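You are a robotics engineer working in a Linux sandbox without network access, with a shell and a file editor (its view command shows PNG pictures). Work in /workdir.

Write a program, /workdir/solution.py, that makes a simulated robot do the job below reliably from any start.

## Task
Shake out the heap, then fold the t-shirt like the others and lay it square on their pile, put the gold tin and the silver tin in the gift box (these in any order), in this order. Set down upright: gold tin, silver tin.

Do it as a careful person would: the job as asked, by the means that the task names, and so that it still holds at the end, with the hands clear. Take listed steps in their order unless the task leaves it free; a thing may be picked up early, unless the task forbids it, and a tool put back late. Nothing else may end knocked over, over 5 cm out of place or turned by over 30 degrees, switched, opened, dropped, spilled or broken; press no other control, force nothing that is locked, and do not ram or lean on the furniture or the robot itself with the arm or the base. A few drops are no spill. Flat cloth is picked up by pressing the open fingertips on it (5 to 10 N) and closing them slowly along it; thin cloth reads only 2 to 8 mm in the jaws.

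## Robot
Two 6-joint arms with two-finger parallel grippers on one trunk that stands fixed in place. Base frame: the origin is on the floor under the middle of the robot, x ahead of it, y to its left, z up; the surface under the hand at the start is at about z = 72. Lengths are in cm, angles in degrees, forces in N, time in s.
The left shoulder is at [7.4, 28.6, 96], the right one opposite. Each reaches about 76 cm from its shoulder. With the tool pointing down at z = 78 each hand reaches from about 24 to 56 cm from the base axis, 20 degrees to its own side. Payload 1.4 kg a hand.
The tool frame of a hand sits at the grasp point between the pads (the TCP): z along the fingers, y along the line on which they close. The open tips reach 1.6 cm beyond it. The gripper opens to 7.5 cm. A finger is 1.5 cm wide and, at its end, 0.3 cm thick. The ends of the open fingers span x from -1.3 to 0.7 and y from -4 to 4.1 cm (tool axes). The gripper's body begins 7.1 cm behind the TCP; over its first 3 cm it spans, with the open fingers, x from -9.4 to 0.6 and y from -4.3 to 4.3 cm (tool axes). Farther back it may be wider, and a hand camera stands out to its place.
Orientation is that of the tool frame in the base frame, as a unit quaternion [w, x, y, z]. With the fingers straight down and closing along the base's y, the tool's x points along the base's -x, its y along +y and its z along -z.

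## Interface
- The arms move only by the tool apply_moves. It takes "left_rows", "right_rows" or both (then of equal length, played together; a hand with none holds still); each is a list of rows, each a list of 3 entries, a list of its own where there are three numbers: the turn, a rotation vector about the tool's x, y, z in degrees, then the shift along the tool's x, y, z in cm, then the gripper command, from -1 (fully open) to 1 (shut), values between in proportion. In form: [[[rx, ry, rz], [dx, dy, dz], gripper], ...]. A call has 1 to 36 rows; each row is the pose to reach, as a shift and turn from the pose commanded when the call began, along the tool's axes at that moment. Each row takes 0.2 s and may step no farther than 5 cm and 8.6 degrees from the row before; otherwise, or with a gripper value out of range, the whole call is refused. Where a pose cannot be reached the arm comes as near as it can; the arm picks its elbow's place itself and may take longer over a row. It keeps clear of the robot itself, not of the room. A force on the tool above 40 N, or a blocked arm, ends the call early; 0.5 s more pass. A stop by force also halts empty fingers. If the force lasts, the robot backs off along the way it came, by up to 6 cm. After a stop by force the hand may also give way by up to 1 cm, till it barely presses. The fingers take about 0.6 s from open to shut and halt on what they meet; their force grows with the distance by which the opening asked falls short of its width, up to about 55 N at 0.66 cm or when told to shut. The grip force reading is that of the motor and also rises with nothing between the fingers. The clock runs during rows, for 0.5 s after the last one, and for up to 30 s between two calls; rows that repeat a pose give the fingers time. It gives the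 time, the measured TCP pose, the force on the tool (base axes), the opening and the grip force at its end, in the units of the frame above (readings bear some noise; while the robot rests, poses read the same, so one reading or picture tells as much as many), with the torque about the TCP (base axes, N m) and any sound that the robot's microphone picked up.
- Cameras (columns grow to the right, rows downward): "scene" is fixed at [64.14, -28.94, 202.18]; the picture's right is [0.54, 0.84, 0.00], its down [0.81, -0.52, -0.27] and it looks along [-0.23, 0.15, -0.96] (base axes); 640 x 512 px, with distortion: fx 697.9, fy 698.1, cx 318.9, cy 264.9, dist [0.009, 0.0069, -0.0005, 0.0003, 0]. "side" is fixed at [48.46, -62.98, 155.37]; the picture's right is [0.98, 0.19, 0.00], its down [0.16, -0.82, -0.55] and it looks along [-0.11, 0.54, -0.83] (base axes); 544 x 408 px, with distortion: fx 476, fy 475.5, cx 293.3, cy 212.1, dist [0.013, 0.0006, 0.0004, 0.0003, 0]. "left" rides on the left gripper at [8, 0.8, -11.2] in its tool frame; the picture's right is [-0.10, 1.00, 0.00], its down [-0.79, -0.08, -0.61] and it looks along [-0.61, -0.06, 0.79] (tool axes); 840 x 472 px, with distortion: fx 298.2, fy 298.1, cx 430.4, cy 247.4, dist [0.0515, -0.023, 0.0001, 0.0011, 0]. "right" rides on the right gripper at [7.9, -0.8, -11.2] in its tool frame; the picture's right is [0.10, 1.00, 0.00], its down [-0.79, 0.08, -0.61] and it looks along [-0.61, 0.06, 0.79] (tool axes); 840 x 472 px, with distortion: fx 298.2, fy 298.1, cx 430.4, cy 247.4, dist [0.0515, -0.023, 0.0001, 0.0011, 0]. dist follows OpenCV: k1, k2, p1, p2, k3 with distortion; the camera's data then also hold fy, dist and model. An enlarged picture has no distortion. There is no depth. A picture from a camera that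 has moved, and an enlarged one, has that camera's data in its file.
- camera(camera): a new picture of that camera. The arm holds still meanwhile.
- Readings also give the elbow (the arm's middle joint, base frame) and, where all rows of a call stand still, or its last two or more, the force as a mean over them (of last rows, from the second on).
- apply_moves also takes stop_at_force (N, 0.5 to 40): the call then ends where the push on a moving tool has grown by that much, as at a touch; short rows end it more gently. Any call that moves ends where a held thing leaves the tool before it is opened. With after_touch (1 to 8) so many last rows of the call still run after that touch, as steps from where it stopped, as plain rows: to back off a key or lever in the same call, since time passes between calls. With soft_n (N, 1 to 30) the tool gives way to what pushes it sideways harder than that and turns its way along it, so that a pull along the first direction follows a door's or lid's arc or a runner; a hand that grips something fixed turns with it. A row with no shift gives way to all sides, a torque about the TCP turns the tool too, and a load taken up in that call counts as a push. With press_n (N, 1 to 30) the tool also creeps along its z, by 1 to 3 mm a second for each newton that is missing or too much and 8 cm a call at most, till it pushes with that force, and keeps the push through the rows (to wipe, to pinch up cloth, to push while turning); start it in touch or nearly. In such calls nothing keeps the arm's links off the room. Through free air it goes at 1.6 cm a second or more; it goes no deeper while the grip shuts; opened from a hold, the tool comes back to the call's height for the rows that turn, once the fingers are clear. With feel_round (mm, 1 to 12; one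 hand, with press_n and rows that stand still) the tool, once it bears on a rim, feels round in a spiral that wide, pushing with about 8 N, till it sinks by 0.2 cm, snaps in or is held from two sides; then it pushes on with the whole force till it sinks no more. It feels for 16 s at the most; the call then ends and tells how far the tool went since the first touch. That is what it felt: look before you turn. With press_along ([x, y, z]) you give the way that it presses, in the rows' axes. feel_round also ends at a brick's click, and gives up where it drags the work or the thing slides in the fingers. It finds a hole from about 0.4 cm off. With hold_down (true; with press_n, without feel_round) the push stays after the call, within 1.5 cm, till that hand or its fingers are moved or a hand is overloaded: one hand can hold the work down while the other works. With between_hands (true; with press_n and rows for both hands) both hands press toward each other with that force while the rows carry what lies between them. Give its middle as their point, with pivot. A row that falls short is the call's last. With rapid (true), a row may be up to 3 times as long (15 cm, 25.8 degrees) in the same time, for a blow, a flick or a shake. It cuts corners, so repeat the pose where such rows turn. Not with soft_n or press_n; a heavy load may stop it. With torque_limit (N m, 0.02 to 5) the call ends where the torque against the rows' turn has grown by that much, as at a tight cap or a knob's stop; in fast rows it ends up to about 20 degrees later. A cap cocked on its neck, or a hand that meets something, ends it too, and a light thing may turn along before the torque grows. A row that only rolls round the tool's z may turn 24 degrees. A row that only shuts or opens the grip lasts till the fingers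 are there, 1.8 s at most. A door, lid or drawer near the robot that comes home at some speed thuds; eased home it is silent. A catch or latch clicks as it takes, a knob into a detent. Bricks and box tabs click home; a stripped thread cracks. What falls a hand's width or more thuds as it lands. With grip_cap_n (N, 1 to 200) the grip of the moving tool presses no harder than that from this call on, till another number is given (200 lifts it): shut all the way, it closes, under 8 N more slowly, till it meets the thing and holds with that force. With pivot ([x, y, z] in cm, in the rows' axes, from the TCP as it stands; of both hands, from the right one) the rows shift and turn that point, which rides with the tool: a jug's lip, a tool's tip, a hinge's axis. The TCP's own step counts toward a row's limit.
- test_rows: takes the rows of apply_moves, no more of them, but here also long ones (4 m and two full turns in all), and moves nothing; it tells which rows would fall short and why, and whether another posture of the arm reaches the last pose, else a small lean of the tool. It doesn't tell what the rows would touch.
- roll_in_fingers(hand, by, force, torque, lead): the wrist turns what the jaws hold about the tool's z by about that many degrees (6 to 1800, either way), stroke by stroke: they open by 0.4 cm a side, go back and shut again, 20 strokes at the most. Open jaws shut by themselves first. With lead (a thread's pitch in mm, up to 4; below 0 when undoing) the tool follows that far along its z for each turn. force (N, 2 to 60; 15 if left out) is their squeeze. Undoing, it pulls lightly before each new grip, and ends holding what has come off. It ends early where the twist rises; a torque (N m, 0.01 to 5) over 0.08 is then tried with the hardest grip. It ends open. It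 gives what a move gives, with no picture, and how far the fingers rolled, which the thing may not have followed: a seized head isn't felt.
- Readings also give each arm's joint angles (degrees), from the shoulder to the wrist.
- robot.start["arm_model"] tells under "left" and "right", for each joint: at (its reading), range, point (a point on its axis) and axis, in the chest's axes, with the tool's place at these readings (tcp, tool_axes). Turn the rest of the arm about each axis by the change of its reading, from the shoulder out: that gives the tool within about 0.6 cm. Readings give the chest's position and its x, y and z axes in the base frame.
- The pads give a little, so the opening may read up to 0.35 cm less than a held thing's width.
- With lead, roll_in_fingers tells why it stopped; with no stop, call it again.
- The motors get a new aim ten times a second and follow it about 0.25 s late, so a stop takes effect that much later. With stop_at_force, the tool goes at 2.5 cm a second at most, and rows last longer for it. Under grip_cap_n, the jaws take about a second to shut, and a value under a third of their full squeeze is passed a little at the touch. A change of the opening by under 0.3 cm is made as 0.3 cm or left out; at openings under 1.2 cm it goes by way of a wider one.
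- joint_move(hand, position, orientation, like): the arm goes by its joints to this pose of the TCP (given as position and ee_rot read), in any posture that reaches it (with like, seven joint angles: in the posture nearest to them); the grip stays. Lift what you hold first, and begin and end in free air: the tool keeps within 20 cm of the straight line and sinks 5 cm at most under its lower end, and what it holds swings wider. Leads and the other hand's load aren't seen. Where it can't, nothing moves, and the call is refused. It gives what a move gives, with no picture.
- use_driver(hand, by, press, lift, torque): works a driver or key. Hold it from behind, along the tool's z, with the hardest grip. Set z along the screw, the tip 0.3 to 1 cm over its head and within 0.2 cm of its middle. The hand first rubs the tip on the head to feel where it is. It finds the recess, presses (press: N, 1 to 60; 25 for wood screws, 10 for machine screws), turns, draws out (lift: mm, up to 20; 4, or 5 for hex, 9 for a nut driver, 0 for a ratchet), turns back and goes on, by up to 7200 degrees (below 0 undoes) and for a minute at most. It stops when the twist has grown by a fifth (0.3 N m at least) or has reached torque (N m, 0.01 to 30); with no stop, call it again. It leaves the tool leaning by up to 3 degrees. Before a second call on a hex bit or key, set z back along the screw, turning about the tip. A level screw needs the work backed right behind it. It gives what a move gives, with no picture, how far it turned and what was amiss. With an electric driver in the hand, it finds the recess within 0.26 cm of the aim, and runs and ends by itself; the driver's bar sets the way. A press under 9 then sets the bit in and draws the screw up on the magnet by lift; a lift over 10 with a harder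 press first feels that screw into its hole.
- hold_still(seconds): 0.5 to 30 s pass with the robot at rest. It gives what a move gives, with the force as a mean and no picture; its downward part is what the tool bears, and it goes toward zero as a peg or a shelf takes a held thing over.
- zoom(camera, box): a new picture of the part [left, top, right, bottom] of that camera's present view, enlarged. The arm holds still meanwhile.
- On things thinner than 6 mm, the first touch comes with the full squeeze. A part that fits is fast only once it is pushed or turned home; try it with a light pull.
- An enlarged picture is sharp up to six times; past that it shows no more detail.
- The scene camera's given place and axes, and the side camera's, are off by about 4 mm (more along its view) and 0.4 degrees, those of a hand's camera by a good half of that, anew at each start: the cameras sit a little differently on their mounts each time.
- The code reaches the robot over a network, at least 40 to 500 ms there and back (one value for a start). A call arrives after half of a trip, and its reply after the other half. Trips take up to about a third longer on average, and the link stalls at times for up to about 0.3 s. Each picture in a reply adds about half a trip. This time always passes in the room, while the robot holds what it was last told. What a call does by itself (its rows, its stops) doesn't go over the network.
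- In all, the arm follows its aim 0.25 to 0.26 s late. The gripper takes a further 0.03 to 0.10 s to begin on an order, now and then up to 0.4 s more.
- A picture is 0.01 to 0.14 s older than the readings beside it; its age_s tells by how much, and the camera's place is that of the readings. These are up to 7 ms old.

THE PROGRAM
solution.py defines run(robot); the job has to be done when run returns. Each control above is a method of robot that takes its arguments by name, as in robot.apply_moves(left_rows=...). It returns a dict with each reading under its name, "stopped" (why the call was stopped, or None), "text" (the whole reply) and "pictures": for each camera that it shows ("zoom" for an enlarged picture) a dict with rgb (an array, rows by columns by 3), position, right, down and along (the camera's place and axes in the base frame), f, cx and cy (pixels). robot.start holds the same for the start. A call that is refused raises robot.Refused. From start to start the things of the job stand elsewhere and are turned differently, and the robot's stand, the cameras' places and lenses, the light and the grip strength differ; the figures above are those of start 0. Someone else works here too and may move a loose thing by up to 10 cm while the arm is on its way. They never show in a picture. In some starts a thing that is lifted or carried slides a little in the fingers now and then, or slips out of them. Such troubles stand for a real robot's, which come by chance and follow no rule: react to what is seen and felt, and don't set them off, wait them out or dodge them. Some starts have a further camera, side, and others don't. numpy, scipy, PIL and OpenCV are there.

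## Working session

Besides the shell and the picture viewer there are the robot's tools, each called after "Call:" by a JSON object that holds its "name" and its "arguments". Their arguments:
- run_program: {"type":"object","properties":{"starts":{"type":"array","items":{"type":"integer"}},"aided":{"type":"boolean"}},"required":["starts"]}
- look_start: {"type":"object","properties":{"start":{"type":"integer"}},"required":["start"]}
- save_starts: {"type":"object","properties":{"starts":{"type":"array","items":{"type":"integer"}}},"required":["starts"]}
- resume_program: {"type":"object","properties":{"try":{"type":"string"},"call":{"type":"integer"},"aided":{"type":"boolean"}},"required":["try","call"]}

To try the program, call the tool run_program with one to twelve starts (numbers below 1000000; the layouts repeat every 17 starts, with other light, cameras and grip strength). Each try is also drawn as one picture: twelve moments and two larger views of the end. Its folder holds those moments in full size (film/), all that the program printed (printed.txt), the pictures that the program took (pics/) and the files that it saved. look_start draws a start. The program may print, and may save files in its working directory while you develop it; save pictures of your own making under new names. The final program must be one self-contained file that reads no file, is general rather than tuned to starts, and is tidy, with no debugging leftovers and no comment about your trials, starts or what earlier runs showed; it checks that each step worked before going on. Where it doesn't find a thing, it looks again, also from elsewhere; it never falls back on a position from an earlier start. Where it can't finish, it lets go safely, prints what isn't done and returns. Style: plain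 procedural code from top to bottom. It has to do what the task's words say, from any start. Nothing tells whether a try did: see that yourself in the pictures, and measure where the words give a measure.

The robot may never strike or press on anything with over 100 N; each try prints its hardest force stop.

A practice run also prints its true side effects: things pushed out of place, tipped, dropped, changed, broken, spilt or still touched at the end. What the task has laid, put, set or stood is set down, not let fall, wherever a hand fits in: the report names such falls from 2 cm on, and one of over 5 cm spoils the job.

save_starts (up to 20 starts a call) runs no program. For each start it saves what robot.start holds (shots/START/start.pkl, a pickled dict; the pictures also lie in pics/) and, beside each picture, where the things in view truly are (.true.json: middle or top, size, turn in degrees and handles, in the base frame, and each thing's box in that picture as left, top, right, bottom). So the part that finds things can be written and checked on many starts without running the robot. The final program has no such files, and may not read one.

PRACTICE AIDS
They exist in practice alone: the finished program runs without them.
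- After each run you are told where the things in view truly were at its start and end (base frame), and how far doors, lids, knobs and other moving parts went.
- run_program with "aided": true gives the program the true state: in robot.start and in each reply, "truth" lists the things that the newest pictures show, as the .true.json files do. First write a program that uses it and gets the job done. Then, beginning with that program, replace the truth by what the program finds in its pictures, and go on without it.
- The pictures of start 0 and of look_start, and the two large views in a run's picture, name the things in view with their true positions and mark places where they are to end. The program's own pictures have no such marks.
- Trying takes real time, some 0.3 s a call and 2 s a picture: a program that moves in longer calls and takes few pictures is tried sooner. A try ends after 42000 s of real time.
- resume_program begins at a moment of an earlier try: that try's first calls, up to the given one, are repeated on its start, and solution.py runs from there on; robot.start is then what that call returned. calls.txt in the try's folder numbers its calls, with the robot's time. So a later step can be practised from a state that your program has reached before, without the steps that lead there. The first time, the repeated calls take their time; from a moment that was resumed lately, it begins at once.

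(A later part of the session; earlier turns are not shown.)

View /workdir/tmp/m.png

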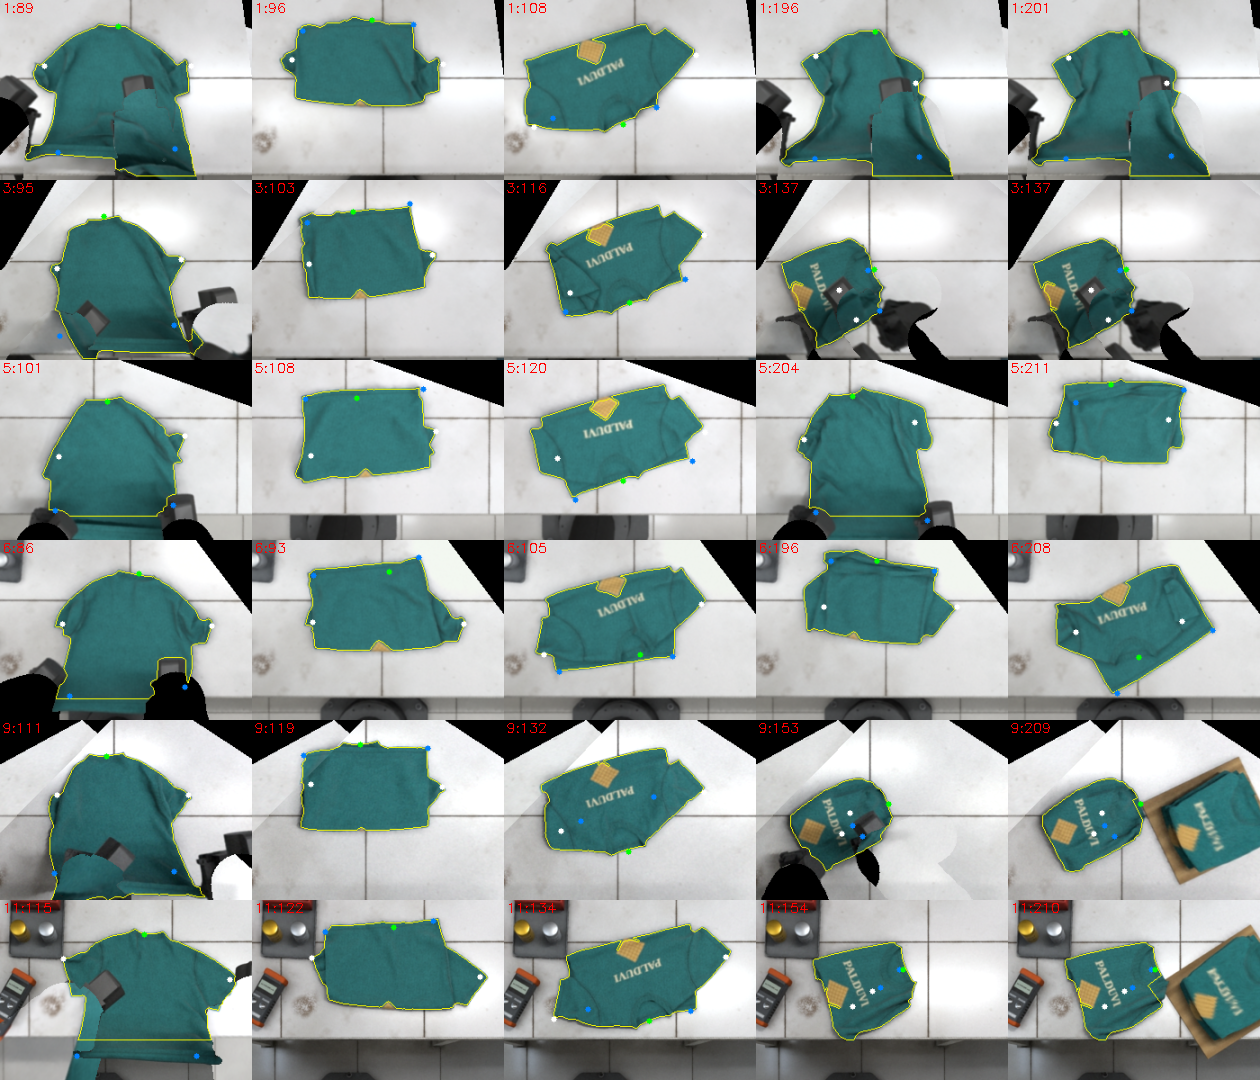

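```bash
cd /workdir && wc -l src/*.py && cat src/a_motion.py
```

```text
  263 src/a_motion.py
  267 src/b_vision.py
  198 src/c_things.py
  384 src/d_cloth.py
  137 src/e_pile.py
   64 src/t1.py
   34 src/t2.py
   69 src/x_debug.py
 1416 total
import math

import cv2
import numpy as np
from scipy.spatial.transform import Rotation

TABLE = 72.0
HANDS = ('left', 'right')
SIDE = {'left': 1, 'right': -1}
OTHER = {'left': 'right', 'right': 'left'}
JOINT_LOW = (-148, -88, 2, -88, 2, -118)
JOINT_HIGH = (173, 118, 175, 88, 178, 118)
UPPER_ARM, FOREARM = 26.4, 25.22
JOINT_STIFFNESS = np.array([8000, 8000, 1000])  # shoulder, elbow, wrist in N cm per radian

# A hand's pose is [x, y, z, bearing, tilt, roll, opening]: the fingers lean by
# tilt from straight down toward the bearing; with roll 0 the jaws close level.
X, Y, Z, BEARING, TILT, ROLL, OPENING = range(7)
aimed = {}
reading = {}
place = {}


class Failed(Exception):
    pass


# ---------------------------------------------------------------- geometry

def unit(degrees):
    return np.array([math.cos(math.radians(degrees)), math.sin(math.radians(degrees))])


def heading(v):
    return math.degrees(math.atan2(v[1], v[0]))


def wrap(degrees, period=360.0):
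    return (degrees + period / 2) % period - period / 2


def tool_axes(bearing, tilt, roll):
    cb, sb, ct, st, cr, sr = (f(math.radians(a)) for a in (bearing, tilt, roll) for f in (math.cos, math.sin))
    x, y = (-ct * cb, -ct * sb, -st), (-sb, cb, 0.0)
    return ([cr * a - sr * b for a, b in zip(x, y)], [cr * b + sr * a for a, b in zip(x, y)],
            [st * cb, st * sb, -ct])


def rotation(pose):
    return np.array(tool_axes(*pose[BEARING:OPENING])).T


def posture(hand, pose):
    """The joint angles at a pose in radians, and the cm left to the stretched arm."""
    side = SIDE[hand]
    x, _, z = tool_axes(*pose[BEARING:OPENING])
    wrist = [pose[i] - 4.4 * x[i] - 16.63 * z[i] - o for i, o in enumerate((6, 30 * side, 96))]
    swing = math.atan2(wrist[1], wrist[0])
    c, s = math.cos(swing), math.sin(swing)
    sideways = math.asin(max(-1, min(1, c * z[1] - s * z[0])))
    pitch = math.atan2(-z[2], c * z[0] + s * z[1])
    pitch += 2 * math.pi * (pitch < -math.pi / 2)
    out = math.hypot(wrist[0], wrist[1]) - 7.4 * math.cos(pitch) - 2
    up = wrist[2] + 7.4 * math.sin(pitch)
    spare = UPPER_ARM + FOREARM - math.hypot(out, up)
    span = min(max(math.hypot(out, up), 2.0), UPPER_ARM + FOREARM - 1e-6)
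    shoulder = math.atan2(out, up) - math.acos((UPPER_ARM ** 2 + span ** 2 - FOREARM ** 2) / (2 * UPPER_ARM * span))
    elbow = math.pi + 0.24 - math.acos((UPPER_ARM ** 2 + FOREARM ** 2 - span ** 2) / (2 * UPPER_ARM * FOREARM))
    x0 = (-math.sin(pitch) * c, -math.sin(pitch) * s, -math.cos(pitch))
    y0 = (z[1] * x0[2] - z[2] * x0[1], z[2] * x0[0] - z[0] * x0[2], z[0] * x0[1] - z[1] * x0[0])
    roll = math.atan2(sum(a * b for a, b in zip(x, y0)), sum(a * b for a, b in zip(x, x0)))
    return (-side * swing, shoulder, elbow, pitch - shoulder - elbow + math.pi / 2,
            math.pi / 2 + side * sideways, -side * roll), spare


def joint_margin(hand, pose):
    """Degrees left to the nearest joint limit or to the stretched arm."""
    joints, spare = posture(hand, pose)
    return min(5 * spare, *(min(math.degrees(q) - low, high - math.degrees(q))
                            for q, low, high in zip(joints, JOINT_LOW, JOINT_HIGH)))


def pressing(hand, pose, force):
    """The pose to command so that the soft arm stays at this one and presses down with that force."""
    (swing, shoulder, elbow, wrist, _, _), _ = posture(hand, pose)
    along = unit(-SIDE[hand] * math.degrees(swing))
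    tcp = np.array([(pose[:2] - (6, 30 * SIDE[hand])) @ along, pose[Z]])
    joints = np.cumsum([(2, 96), UPPER_ARM * np.array([math.sin(shoulder), math.cos(shoulder)]),
                        FOREARM * np.array([math.sin(shoulder + elbow - 0.24), math.cos(shoulder + elbow - 0.24)])], 0)
    arms = tcp - joints
    turns = force * arms[:, 0] / JOINT_STIFFNESS
    command = shifted(pose, (*(along * (turns @ arms[:, 1])), -turns @ arms[:, 0]))
    command[TILT] -= math.degrees(turns.sum())
    return command


def outward(hand, point):
    return heading((point[0] - 6, point[1] - 30 * SIDE[hand]))


def with_reach(hand, pose, margin=6):
    """The pose with the nearest tilt that the arm reaches, or None."""
    trial = [float(v) for v in pose]
    for change in range(0, 111, 2):
        for tilt in (pose[TILT] + change, pose[TILT] - change):
            trial[TILT] = tilt
            if min(-10, pose[TILT]) <= tilt <= 110 and joint_margin(hand, trial) > margin:
                return np.array(trial)
    return None


def at(hand, point, bearing=None, tilt=0, roll=0, opening=None):
    """A pose within reach; close to the trunk the fingers lean back so that the wrist clears it."""
    if tilt == 0 and abs(point[1]) < 40:
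        tilt = np.interp(point[0], (25, 31), (-12, 0))
    pose = np.array([*point, outward(hand, point) if bearing is None else bearing, tilt, roll,
                     np.nan if opening is None else opening], float)
    for margin in (13, 8, 3):
        reached = with_reach(hand, pose, margin)
        if reached is not None:
            return reached
    return pose


def shifted(pose, by=(0, 0, 0), opening=None):
    pose = np.array(pose, float)
    pose[:3] += by
    if opening is not None:
        pose[OPENING] = opening
    return pose


# ------------------------------------------------------------------ motion

def position(hand):
    return np.array(reading[hand + '_position'], float)


def gap(hand):
    return reading[hand + '_grip_width']


def measured_axes(hand):
    w, x, y, z = reading[hand + '_ee_rot']
    return Rotation.from_quat([x, y, z, w]).as_matrix()


def take_measured_pose(hand):
    axes, ahead = measured_axes(hand), outward(hand, position(hand))
    bearing = ahead + wrap(heading(axes[:2, 2]) - ahead, 180)
    tilt = math.degrees(math.atan2(axes[:2, 2] @ unit(bearing), -axes[2, 2]))
    plain = np.array(tool_axes(bearing, tilt, 0))
    roll = math.degrees(math.atan2(-axes[:, 0] @ plain[1], axes[:, 0] @ plain[0]))
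    opening = aimed[hand][OPENING] if hand in aimed else gap(hand)
    aimed[hand] = np.array([*position(hand), bearing, tilt, wrap(bearing + roll - ahead) + ahead - bearing, opening])


def as_rows(hand, poses):
    base = rotation(aimed[hand]).T
    return [[Rotation.from_matrix(base @ rotation(p)).as_rotvec(degrees=True).tolist(),
             (base @ (p[:3] - aimed[hand][:3])).tolist(), float(np.clip(1 - p[OPENING] / 3.75, -1, 1))] for p in poses]


def reaches(robot, hand, *poses):
    rows = as_rows(hand, [shifted(pose, opening=aimed[hand][OPENING]) for pose in poses])
    return 'short' not in robot.test_rows(**{hand + '_rows': rows})['text']


def play(robot, rows, **options):
    """Plays one pose a row for each hand; False if the rows were cut short."""
    count = len(next(iter(rows.values())))
    for first in range(0, count, 36):
        arguments = {}
        for hand, poses in rows.items():
            arguments[hand + '_rows'] = as_rows(hand, poses[first:first + 36])
            aimed[hand] = poses[first:first + 36][-1].copy()
        reading.update(robot.apply_moves(**arguments, **options))
        leeway = 3 if 'out of reach' in reading['text'] else 9
        astray = any(np.linalg.norm(position(hand) - aimed[hand][:3]) > leeway for hand in rows)
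        if reading['stopped'] or astray:
            for hand in rows:
                turning = astray or np.abs(rows[hand][first] - aimed[hand])[BEARING:OPENING].max() > 1
                if turning:
                    take_measured_pose(hand)
                aimed[hand][:3] = position(hand)
            return False
    return True


def plan(legs, step, turn):
    """Rows along straight legs, each a dict of poses, with the tilt kept within reach."""
    hands = [hand for hand in HANDS if any(hand in leg for leg in legs)]
    now = {hand: aimed[hand] for hand in hands}
    rows = {hand: [] for hand in hands}
    for leg in legs:
        goal = {hand: np.where(np.isnan(leg.get(hand, now[hand])), now[hand], leg.get(hand, now[hand]))
                for hand in hands}
        parts = 1 + int(max(np.abs((goal[h] - now[h])[:OPENING] / [3, 3, 3, 8, 8, 8]).max() for h in hands))
        tracks, effort = {}, np.zeros(parts)
        for hand in hands:
            track = np.linspace(now[hand], goal[hand], parts + 1)
            for pose in track[1:]:
                reached = with_reach(hand, pose, np.interp(pose[Z] - TABLE, (6, 10), (3, 9)))
                if reached is not None:
                    pose[TILT] = reached[TILT]
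            turns = Rotation.from_matrix([rotation(pose) for pose in track])
            effort = np.maximum(effort, np.maximum(np.linalg.norm(np.diff(track[:, :3], axis=0), axis=1) / step,
                                                   np.degrees((turns[:-1].inv() * turns[1:]).magnitude()) / turn))
            tracks[hand] = track
        effort = np.concatenate([[0], np.cumsum(effort + 1e-6)])
        moments = np.linspace(0, effort[-1], max(int(math.ceil(effort[-1])), leg.get('rows', 1)) + 1)[1:]
        for hand in hands:
            rows[hand] += list(np.stack([np.interp(moments, effort, column) for column in tracks[hand].T], 1))
            now[hand] = tracks[hand][-1]
    return rows


def move(robot, *legs, step=4.7, turn=7.9, **options):
    """Moves along the legs from where the hands are read to be, which takes out the arms' sag."""
    hands = [hand for hand in HANDS if any(hand in leg for leg in legs)]
    for hand in hands:
        askew = Rotation.from_matrix(measured_axes(hand).T @ rotation(aimed[hand])).magnitude()
        if askew > math.radians(4.5) and np.linalg.norm(reading[hand + '_ft_force']) < 3:
            take_measured_pose(hand)
        aimed[hand][:3] = position(hand)
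    done = play(robot, plan(legs, step, turn), **options)
    if 'other arm' in reading['text']:
        play(robot, plan([{hand: here(hand, (0, 4 * SIDE[hand], 0)) for hand in hands}], step, turn))
    return done


def go(robot, *legs, **options):
    if not move(robot, *legs, **options):
        raise Failed('a move was cut short')


def here(hand, by=(0, 0, 0), opening=None):
    return shifted([*position(hand), *aimed[hand][BEARING:]], by, opening)


def parked(hand, opening=None):
    return at(hand, (26, 42, 100) if hand == 'left' else (22, -54, 100), opening=opening)


def park(robot, *hands):
    lifts = {hand: here(hand, (0, 0, max(0, 88 - position(hand)[2]))) for hand in hands}
    move(robot, lifts, {hand: parked(hand) for hand in hands})


def facing(hand, point, yaw, tilt=0):
    """The jaws close across yaw; the fingers lean outward as far as the reach asks."""
    bearing = outward(hand, point)
    return at(hand, point, bearing, tilt, np.clip(wrap(yaw - bearing), -102, 102))


def tips_on(pose, z):
    """The pose shifted so that its fingertips, not its grasp point, are over its place and at this height."""
    return shifted(pose, np.array([0, 0, z + 0.3 - pose[Z]]) - 1.6 * rotation(pose)[:, 2])


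def let_go(robot, *hands, opening=3):
    move(robot, {hand: here(hand, (0, 0, 0.3), opening) for hand in hands})
    move(robot, {hand: here(hand, (0, 0, 10)) for hand in hands})
```

```bash
cd /workdir && cat src/d_cloth.py
```

```text
# ----------------------------------------------------------- seeing the shirt

CLOTH = TABLE + 0.5
SHIRT_WIDTH = 34.6


def see_shirt(robot):
    """A map of the table and the shirt's patch on it."""
    zone = (MAP_X > place['edge'] - 1) & (depth_in(MAP, *place['pile'][:2], BOARD_SIZE) < -1)
    view = overview(robot, CLOTH, (abs(MAP_X - 52) < 14) & (abs(MAP_Y - place['middle']) < 22))
    for hand in (None, *HANDS):
        if hand and not holds(hand):
            more = top_view(look_at(robot, hand, (48, 25 * SIDE[hand] - 15), 38), CLOTH)
            view = np.where(np.isnan(more), view, more)
            park(robot, hand)
        found = patches((cloth_colour(view) | badge(view)) & zone, 60)
        if found:
            dump('shirt', view, found[:1])
            return view, found[0]
    raise Failed('the shirt was not found')


def tip_of(shirt, direction, hand=None):
    """The outermost point of the cloth in this direction, of those that the hand reaches."""
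    points = MAP[shirt & (MAP_X > max(place['edge'] + 1, 23))]
    beyond = np.maximum(distance(points, (6, 30 * SIDE[hand])) - 64, 0) if hand else 0
    return points[np.argmax(points @ unit(direction) - 3 * beyond)]


def hem_corners(view, shirt):
    """The corners of a straight, square-ended far edge as long as the hem, or None."""
    bare = known(view) & ~shirt
    for turn in (0, 20, -20):
        corners = {hand: tip_of(shirt, turn + 35 * SIDE[hand]) for hand in HANDS}
        left, right = corners.values()
        angle = heading(left - right) - 90
        line = np.linspace(left, right, 30)[3:-3]
        straight = not (sample(bare, line - 2.5 * unit(angle)) | sample(shirt, line + 3.5 * unit(angle))).any()
        square = all(not sample(shirt, tip + turned((-8, 4 * SIDE[hand]), angle))
                     and not sample(bare, tip + turned((-9, -4 * SIDE[hand]), angle)) for hand, tip in corners.items())
        log('hem?', distance(left, right), straight, square)
        if 27 < distance(left, right) < 39 and abs(angle) < 30 and line[:, 0].mean() > 46 and straight and square:
            return corners
    return None


def collar_of_open_shirt(view, shirt):
    """Where the collar is if the shirt lies open, stretched away from the hands; else None."""
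    def flaws(collar):
        down, across = collar[0] - MAP_X, abs(MAP_Y - collar[1])
        body = (across < SHIRT_WIDTH / 2 - 2.5) & (down > np.maximum(2.5, across - 5)) & (down < 26)
        around = (across > 29) | (down < 0.45 * across - 5)
        return ((body & known(view) & ~shirt).sum() + (around & shirt).sum()) / PIXELS ** 2

    top = tip_of(shirt, 0)[0]
    collar = min((np.array([top, place['middle'] + aside]) for aside in (0, 1.5, -1.5, 3, -3)), key=flaws)
    log('collar', collar, flaws(collar))
    return collar if flaws(collar) < 12 and 57 < top < 68 else None


def chest_is_up(view, shirt):
    warm = (view[..., 0] > 1.15 * view[..., 2]) & (view[..., 0] > 0.35)
    return (warm & morph(shirt, cv2.MORPH_ERODE, 1)).sum() > 3 * PIXELS ** 2


def straight_edge(shirt, rough):
    """The middle, outward direction and length of the straight edge that faces about this way."""
    border = MAP[shirt & ~morph(shirt, cv2.MORPH_ERODE, 0.25)]
    border = border[sample(shirt, border - 2 * unit(rough)) & ~sample(shirt, border + 1.5 * unit(rough))]
    heights = [border @ unit(angle) for angle in rough + np.arange(-24, 25, 2)]
    points = border[max((abs(h - level) < 0.8 for h in heights for level in h[::4]), key=np.sum)]
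    along = np.linalg.svd(points - points.mean(0), full_matrices=False)[2][0]
    low, high = np.percentile((points - points.mean(0)) @ along, (1, 99))
    return points.mean(0) + along * (low + high) / 2, rough + wrap(heading(along) + 90 - rough, 180), high - low


def end_of(shirt, start, direction):
    """Where the cloth ends on the way from a point on it."""
    line = start + np.arange(0, 45, 0.125)[:, None] * unit(direction)
    return line[np.argmin(sample(shirt, line))]


# ---------------------------------------------------------- handling the shirt

misfit = {hand: np.zeros(2) for hand in HANDS}  # from the map to a hand's own readings, as last measured


def holds(hand):
    return aimed[hand][OPENING] == 0 and gap(hand) > 0.02


def carry(robot, *legs, **options):
    go(robot, *legs, **options)
    if not all(holds(hand) for hand in HANDS if hand in legs[-1]):
        raise Failed('the shirt slipped out')


def measure_misfit(robot, hand, view, spot):
    """How far from its place on the map the hand's own camera sees the cloth round the spot."""
    near, reach = np.round(spot * PIXELS) / PIXELS, 4.5
    seen = sample(top_view(snap(robot, hand), CLOTH), near + grid(10))
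    mapped = sample(view, near + grid(10 + reach))
    weight = np.exp(-distance(grid(10), (0, 0)) / 3.5) * known(seen)
    cost = sum(cv2.matchTemplate(np.float32(known(mapped) & (teal(mapped) == cloth)),
                                 np.float32(weight * (teal(seen) != cloth)), cv2.TM_CCORR) for cloth in (True, False))
    misfit[hand] = -grid(reach).reshape(-1, 2)[np.argmin(cost + 0.5 * distance(grid(reach), (0, 0)) ** 2)]
    log('misfit', hand, spot, misfit[hand], cost.min())
    if not teal(seen).any():
        raise Failed('the shirt is not where it was seen')
    return misfit[hand]


def on_table(hand, spot, yaw=None, tilt=0):
    """The pose with both fingertips on the table round the spot."""
    bearing = outward(hand, spot) if yaw is None else yaw
    return tips_on(at(hand, (*spot, TABLE + 2), bearing, tilt), TABLE)


def pinch(robot, view, poses, width=3.0, force=6):
    """Looks from close above, presses the open fingertips on the cloth and closes them along it; False at a miss."""
    spots = {hand: pose[:2] + 1.6 * rotation(pose)[:2, 2] for hand, pose in poses.items()}
    go(robot, *({hand: shifted(pose, (0, 0, up), 7.5) for hand, pose in poses.items()} for up in (10, 5)))
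    poses = {hand: shifted(pose, (*measure_misfit(robot, hand, view, spots[hand]), 0), width)
             for hand, pose in poses.items()}
    pressed = {hand: pressing(hand, pose, force) for hand, pose in poses.items()}
    move(robot, {**{hand: shifted(pose, (0, 0, 2.5)) for hand, pose in poses.items()}, 'rows': 2})
    move(robot, poses, pressed, pressed, {**{hand: shifted(p, opening=1.4) for hand, p in pressed.items()}, 'rows': 3},
         {hand: shifted(pose, opening=0) for hand, pose in pressed.items()},
         {hand: shifted(pose, (0, 0, 2.5), 0) for hand, pose in poses.items()}, step=1.3)
    missed = [hand for hand in poses if not holds(hand) or gap(hand) > 1.3 + width / 4]
    if missed:
        let_go(robot, *missed)
    return not missed


def take_tip(robot, view, shirt, hand, tip, width=3.0, yaw=None):
    """Pinches the cloth just inside the tip, and farther in after a miss."""
    for reach in (4, 9, 14):
        spot = MAP[shirt & (distance(MAP, tip) < reach)].mean(0)
        if pinch(robot, view, {hand: on_table(hand, spot, yaw)}, width):
            return
    raise Failed('the fingers did not catch the cloth')


def abreast(centre, z, width, angle=0, jaws=12):
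    """The hands side by side across the angle, turned toward each other by jaws."""
    return {hand: facing(hand, (*(centre + SIDE[hand] * width / 2 * unit(angle + 90)), z), angle - SIDE[hand] * jaws)
            for hand in HANDS}


def lifted(up, *hands):
    return {hand: here(hand, (0, 0, up)) for hand in hands}


def apart():
    return float(np.linalg.norm(position('left') - position('right')))


def shake(robot, *hands):
    play(robot, {hand: [shifted(aimed[hand], (0, 0, -10)), aimed[hand]] * 2 for hand in hands}, rapid=True)


# ------------------------------------------------------------- shaking it out

def take_heap(robot):
    _, heap = see_shirt(robot)
    depth = cv2.distanceTransform(np.uint8(heap), cv2.DIST_L2, 3)
    top = at('right', (*MAP[depth == depth.max()][0], TABLE + 5.5), opening=4)
    move(robot, {'right': shifted(top, (0, 0, 12))}, {'right': top, 'rows': 4}, {'right': shifted(top, opening=0)})


def draw_out(robot):
    """The right hand shakes the shirt and trails it over the table, which leaves a corner at the far end."""
    x, start = max(42, place['edge'] + 13), min(place['middle'] + 20, 10)
    carry(robot, lifted(12, 'right'), {'right': at('right', (x, (start + position('right')[1]) / 2, 131))})
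    shake(robot, 'right')
    carry(robot, {'right': at('right', (x, start, 126))}, {'right': at('right', (x, start - 51, TABLE + 5))})
    return see_shirt(robot)


def lower(robot, width):
    """Brings the hands down on the table, with the cloth between them slack."""
    near = max(place['edge'] + 7, 31)
    go(robot, abreast((near - 1, place['middle']), 80, width - 3), abreast((near, place['middle']), 76, width - 4))


def take_far_corners(robot):
    """Ends with two corners that lie far apart in the hands."""
    if all(map(holds, HANDS)):
        lower(robot, max(apart(), 32))
    elif holds('left'):
        x = max(42, place['edge'] + 13)
        go(robot, lifted(8, 'left'), {'left': at('left', (x, place['middle'], 125))},
           {'left': at('left', (x, place['middle'] + 18, TABLE + 4))})
    if holds('left'):
        let_go(robot, 'left')
    park(robot, *(hand for hand in HANDS if not holds(hand)))
    if not holds('right'):
        view, shirt = see_shirt(robot)
        take_tip(robot, view, shirt, 'right', tip_of(shirt, -70, 'right'), 4)
    for wanted in (52, 42, 0):
        view, shirt = draw_out(robot)
        tip = tip_of(shirt, 90)
        hand = 'left' if distance(tip, position('right')) > wanted + 2 else 'right'
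        log('strip', distance(tip, position('right')), 'held', which(position('right')), 'tip', which(tip))
        if hand == 'right':
            let_go(robot, 'right')
        take_tip(robot, view, shirt, hand, tip, 4)
        if hand == 'left':
            return


def pull_taut(robot):
    carry(robot, lifted(8, *HANDS), abreast((48, place['middle']), 123, max(apart() - 2, 36)))
    while reading['right_ft_force'][1] - reading['left_ft_force'][1] < 7 and apart() < 53:
        carry(robot, abreast((48, place['middle']), 123, apart() + 4.5))
    log('spread', apart(), reading['right_ft_force'][1] - reading['left_ft_force'][1])
    return apart() - 1


def spread(robot, width, far, drop):
    """Both hands shake the hanging shirt and lay it on the table from far away toward the robot."""
    shake(robot, *HANDS)
    carry(robot, abreast((far, place['middle']), TABLE + drop, width), {'rows': 2},
          abreast((far - 33, place['middle']), TABLE + drop - 31, width), step=4)
    view = see_shirt(robot)
    log('LAID', width, [which(position(hand)) for hand in HANDS])
    return view


def take_hem(robot):
    """The hands take turns at the farthest tip till they hold the sleeves, which lays the hem out straight."""
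    hand = None
    for _ in range(4):
        width = pull_taut(robot)
        view, shirt = spread(robot, width, np.clip(place['edge'] + 35, 61, 67), 41)
        corners, tip = hem_corners(view, shirt), tip_of(shirt, 0)
        lower(robot, width)
        hand = OTHER[hand] if hand else min(HANDS, key=lambda hand: distance(tip, position(hand)))
        if not corners and not reaches(robot, hand, on_table(hand, tip - (4, SIDE[hand]))):
            hand = OTHER[hand]
        for hand, tip in (corners or {hand: tip_of(shirt, 0, hand)}).items():
            log('take', hand, which(tip))
            let_go(robot, hand)
            take_tip(robot, view, shirt, hand, tip)
        if corners:
            return
    raise Failed('the hem was not found')


def swap_hands(robot):
    """Turns the shirt round: both corners are laid to the left and each is taken by the other hand."""
    near = np.array([max(place['edge'] + 5, 32), min(place['middle'] + 23, 10)])
    far = np.array([56, near[1] - 9])
    carry(robot, abreast((46, place['middle']), 121, 28),
          *({'left': at('left', (near[0], y, z), tilt=36), 'right': at('right', (far[0], y - 9, z))}
            for y, z in ((-15, 116), (near[1] - 19, 93), (near[1], 76))))
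    let_go(robot, *HANDS)
    park(robot, *HANDS)
    for hand, spot, way, yaw in (('right', near, 113, 0), ('left', far, 45, None)):
        view, shirt = see_shirt(robot)
        tip = tip_of(shirt & (distance(MAP, spot) < distance(MAP[shirt], spot).min() + 8), way)
        log('swap', which(tip))
        take_tip(robot, view, shirt, hand, tip, yaw=yaw)
        if hand == 'right':
            carry(robot, lifted(6, 'right'), {'right': facing('right', (near[0] + 1, far[1] - 21, 82), 0)})


def open_out(robot):
    """Ends with the shirt on its chest and the hem's corners in the hands; gives the collar's place."""
    take_far_corners(robot)
    take_hem(robot)
    for _ in range(3):
        carry(robot, lifted(8, *HANDS), abreast((48, place['middle']), 123, SHIRT_WIDTH - 2))
        view, shirt = spread(robot, SHIRT_WIDTH - 2, 61, 49)
        collar = collar_of_open_shirt(view, shirt)
        if chest_is_up(view, shirt):
            swap_hands(robot)
        elif collar is not None:
            return collar
    raise Failed('the shirt did not open out')


# -------------------------------------------------------------------- folding

def fold_in_half(robot, collar):
    """Lays the hem over the shoulders."""
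    width, middle = SHIRT_WIDTH - 0.6, place['middle']
    end = {hand: collar[0] - 2 + np.clip(misfit[hand][0], -1.5, 1.5) for hand in HANDS}

    def hem(back, z, slack):
        return {hand: abreast((end[hand] - back, middle), z, width - slack, jaws=0)[hand] for hand in HANDS}

    carry(robot, hem(21, 93, 0), step=3)
    carry(robot, hem(6, 83, 0), hem(0, 76, 1.5), step=3)
    carry(robot, hem(0, 75, 2))
    let_go(robot, *HANDS)
    park(robot, *HANDS)


def see_half_fold(robot, rough):
    view, shirt = see_shirt(robot)
    middle, angle, length = straight_edge(shirt, rough)
    depths = [distance(end_of(shirt, start, angle + 180), start) + 2
              for start in middle + turned([(-2, -10), (-2, 0), (-2, 10)], angle)]
    log('HALF', middle, angle, length, depths)
    if length < 27 or min(depths) < 20 or max(depths) > 27.5:
        raise Failed('the fold across the shirt is crooked')
    return view, shirt, middle, angle


def turn_over(robot):
    """Lifts the halved shirt by its fold and draws it over the table's edge, which lays it smooth with the chest up."""
    view, shirt, middle, angle = see_half_fold(robot, 180)
    ends = {hand: end_of(shirt, middle + turned((-3, -15.3 * SIDE[hand]), angle), angle) for hand in HANDS}
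    if not pinch(robot, view, {hand: on_table(hand, end, -90 * SIDE[hand]) for hand, end in ends.items()}, 4):
        raise Failed('the fingers did not catch the fold')
    width, y, brink = SHIRT_WIDTH - 1.6, place['middle'], max(place['edge'] - 4, 16)
    fold = np.array([59.5, y + 5])
    carry(robot, abreast((42, y), 90, width - 2, 0, 90), abreast((38, y), 101, width, 0, 90), step=3.5)
    move(robot, abreast((brink, y), 101, width, 0, 90), abreast((brink, y), 90, width, 0, 90), step=3.5)
    carry(robot, abreast((brink + 11, y), 86, width, 0, 90), abreast((50, y + 2), 79, width, 10, 90),
          abreast(fold - 2 * unit(20), 74.5, width - 1, 20, 90), abreast(fold, 74.2, width - 2, 20, 90),
          abreast(fold - 1.5 * unit(20), 74.2, width - 3, 20, 90), step=2.5)
    let_go(robot, *HANDS)
    park(robot, *HANDS)


FOLDED = (24.0, 21.0)
ASLANT = -70  # the collar's direction at which both hands reach all of the folded shirt


def take_side_line(robot):
    """Takes both ends of the line along which the shirt's left side is to be folded under."""
    view, shirt, middle, angle = see_half_fold(robot, 20)
    mark = badge(view) & shirt
    if mark.sum() < 10 * PIXELS ** 2:
        raise Failed('the chest is not on top')
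    line = MAP[mark].mean(0) + turned((-3, FOLDED[1] / 2 - 0.5), angle)
    foot = end_of(shirt, line, angle)
    shoulder = end_of(shirt, line, angle + 180) + 3 * unit(angle)
    log('side line', foot, shoulder, MAP[mark].mean(0))
    if not (pinch(robot, view, {'left': on_table('left', foot - 0.5 * unit(angle), angle - 90)}, 5)
            and pinch(robot, view, {'right': on_table('right', shoulder, angle, 22)}, 7, 8)):
        raise Failed('the fingers did not catch the side')
    return {'left': (2.5, 0.7, 90), 'right': (distance(foot, shoulder), 3.2, 180)}


def fold_sides(robot, grips, centres, direction, level):
    """Lays the hanging shirt away from the robot and then back over itself, so that both sides end up under the chest.

    A grip tells how far from the packet's foot the hand holds, how much cloth is in its jaws and how these are turned.
    """
    def line(out, up, lying=0, taut=1.0):
        poses = {}
        for hand, (along, caught, yaw) in grips.items():
            offset = (along - FOLDED[0] / 2 - SIDE[hand] * taut / 2, out + caught * unit(lying)[1])
            spot, z = centres[hand] + turned(offset, direction), level + up - caught * unit(lying)[0]
            poses[hand] = tips_on(facing(hand, (*spot, z + 1), direction + yaw, 26 if hand == 'left' else 0), z)
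        return poses

    half, width = FOLDED[1] / 2, FOLDED[1]
    carry(robot, line(half - 17, width + 20), {'rows': 2}, step=3.5)
    carry(robot, line(half - 17, width + 18), line(half, width + 1), step=2.5)
    carry(robot, line(half, width + 1))
    snap(robot, 'side')
    carry(robot, line(-2, 9, 20), line(2 - half, 3, 70), line(-half, 1.5, 90, 0), step=2.5)
    carry(robot, line(-half, 1.2, 90, 0))
    snap(robot, 'side')
    move(robot, {hand: here(hand, opening=2.5) for hand in HANDS})
    move(robot, {hand: here(hand, -4 * rotation(aimed[hand])[:, 2]) for hand in HANDS}, step=2)
    park(robot, *HANDS)


def fold_on_table(robot):
    fold_in_half(robot, open_out(robot))
    turn_over(robot)
    grips = take_side_line(robot)
    centre = np.array([max(place['edge'] + 16, 44), place['middle'] + 10])
    raised = abreast((46, centre[1] - 2), 100, apart(), -30, 0)
    carry(robot, lifted(8, *HANDS), {'left': raised['left'], 'right': facing('right', raised['right'][:3], 60, 22)}, step=3)
    fold_sides(robot, grips, dict.fromkeys(HANDS, centre), ASLANT, TABLE)
```

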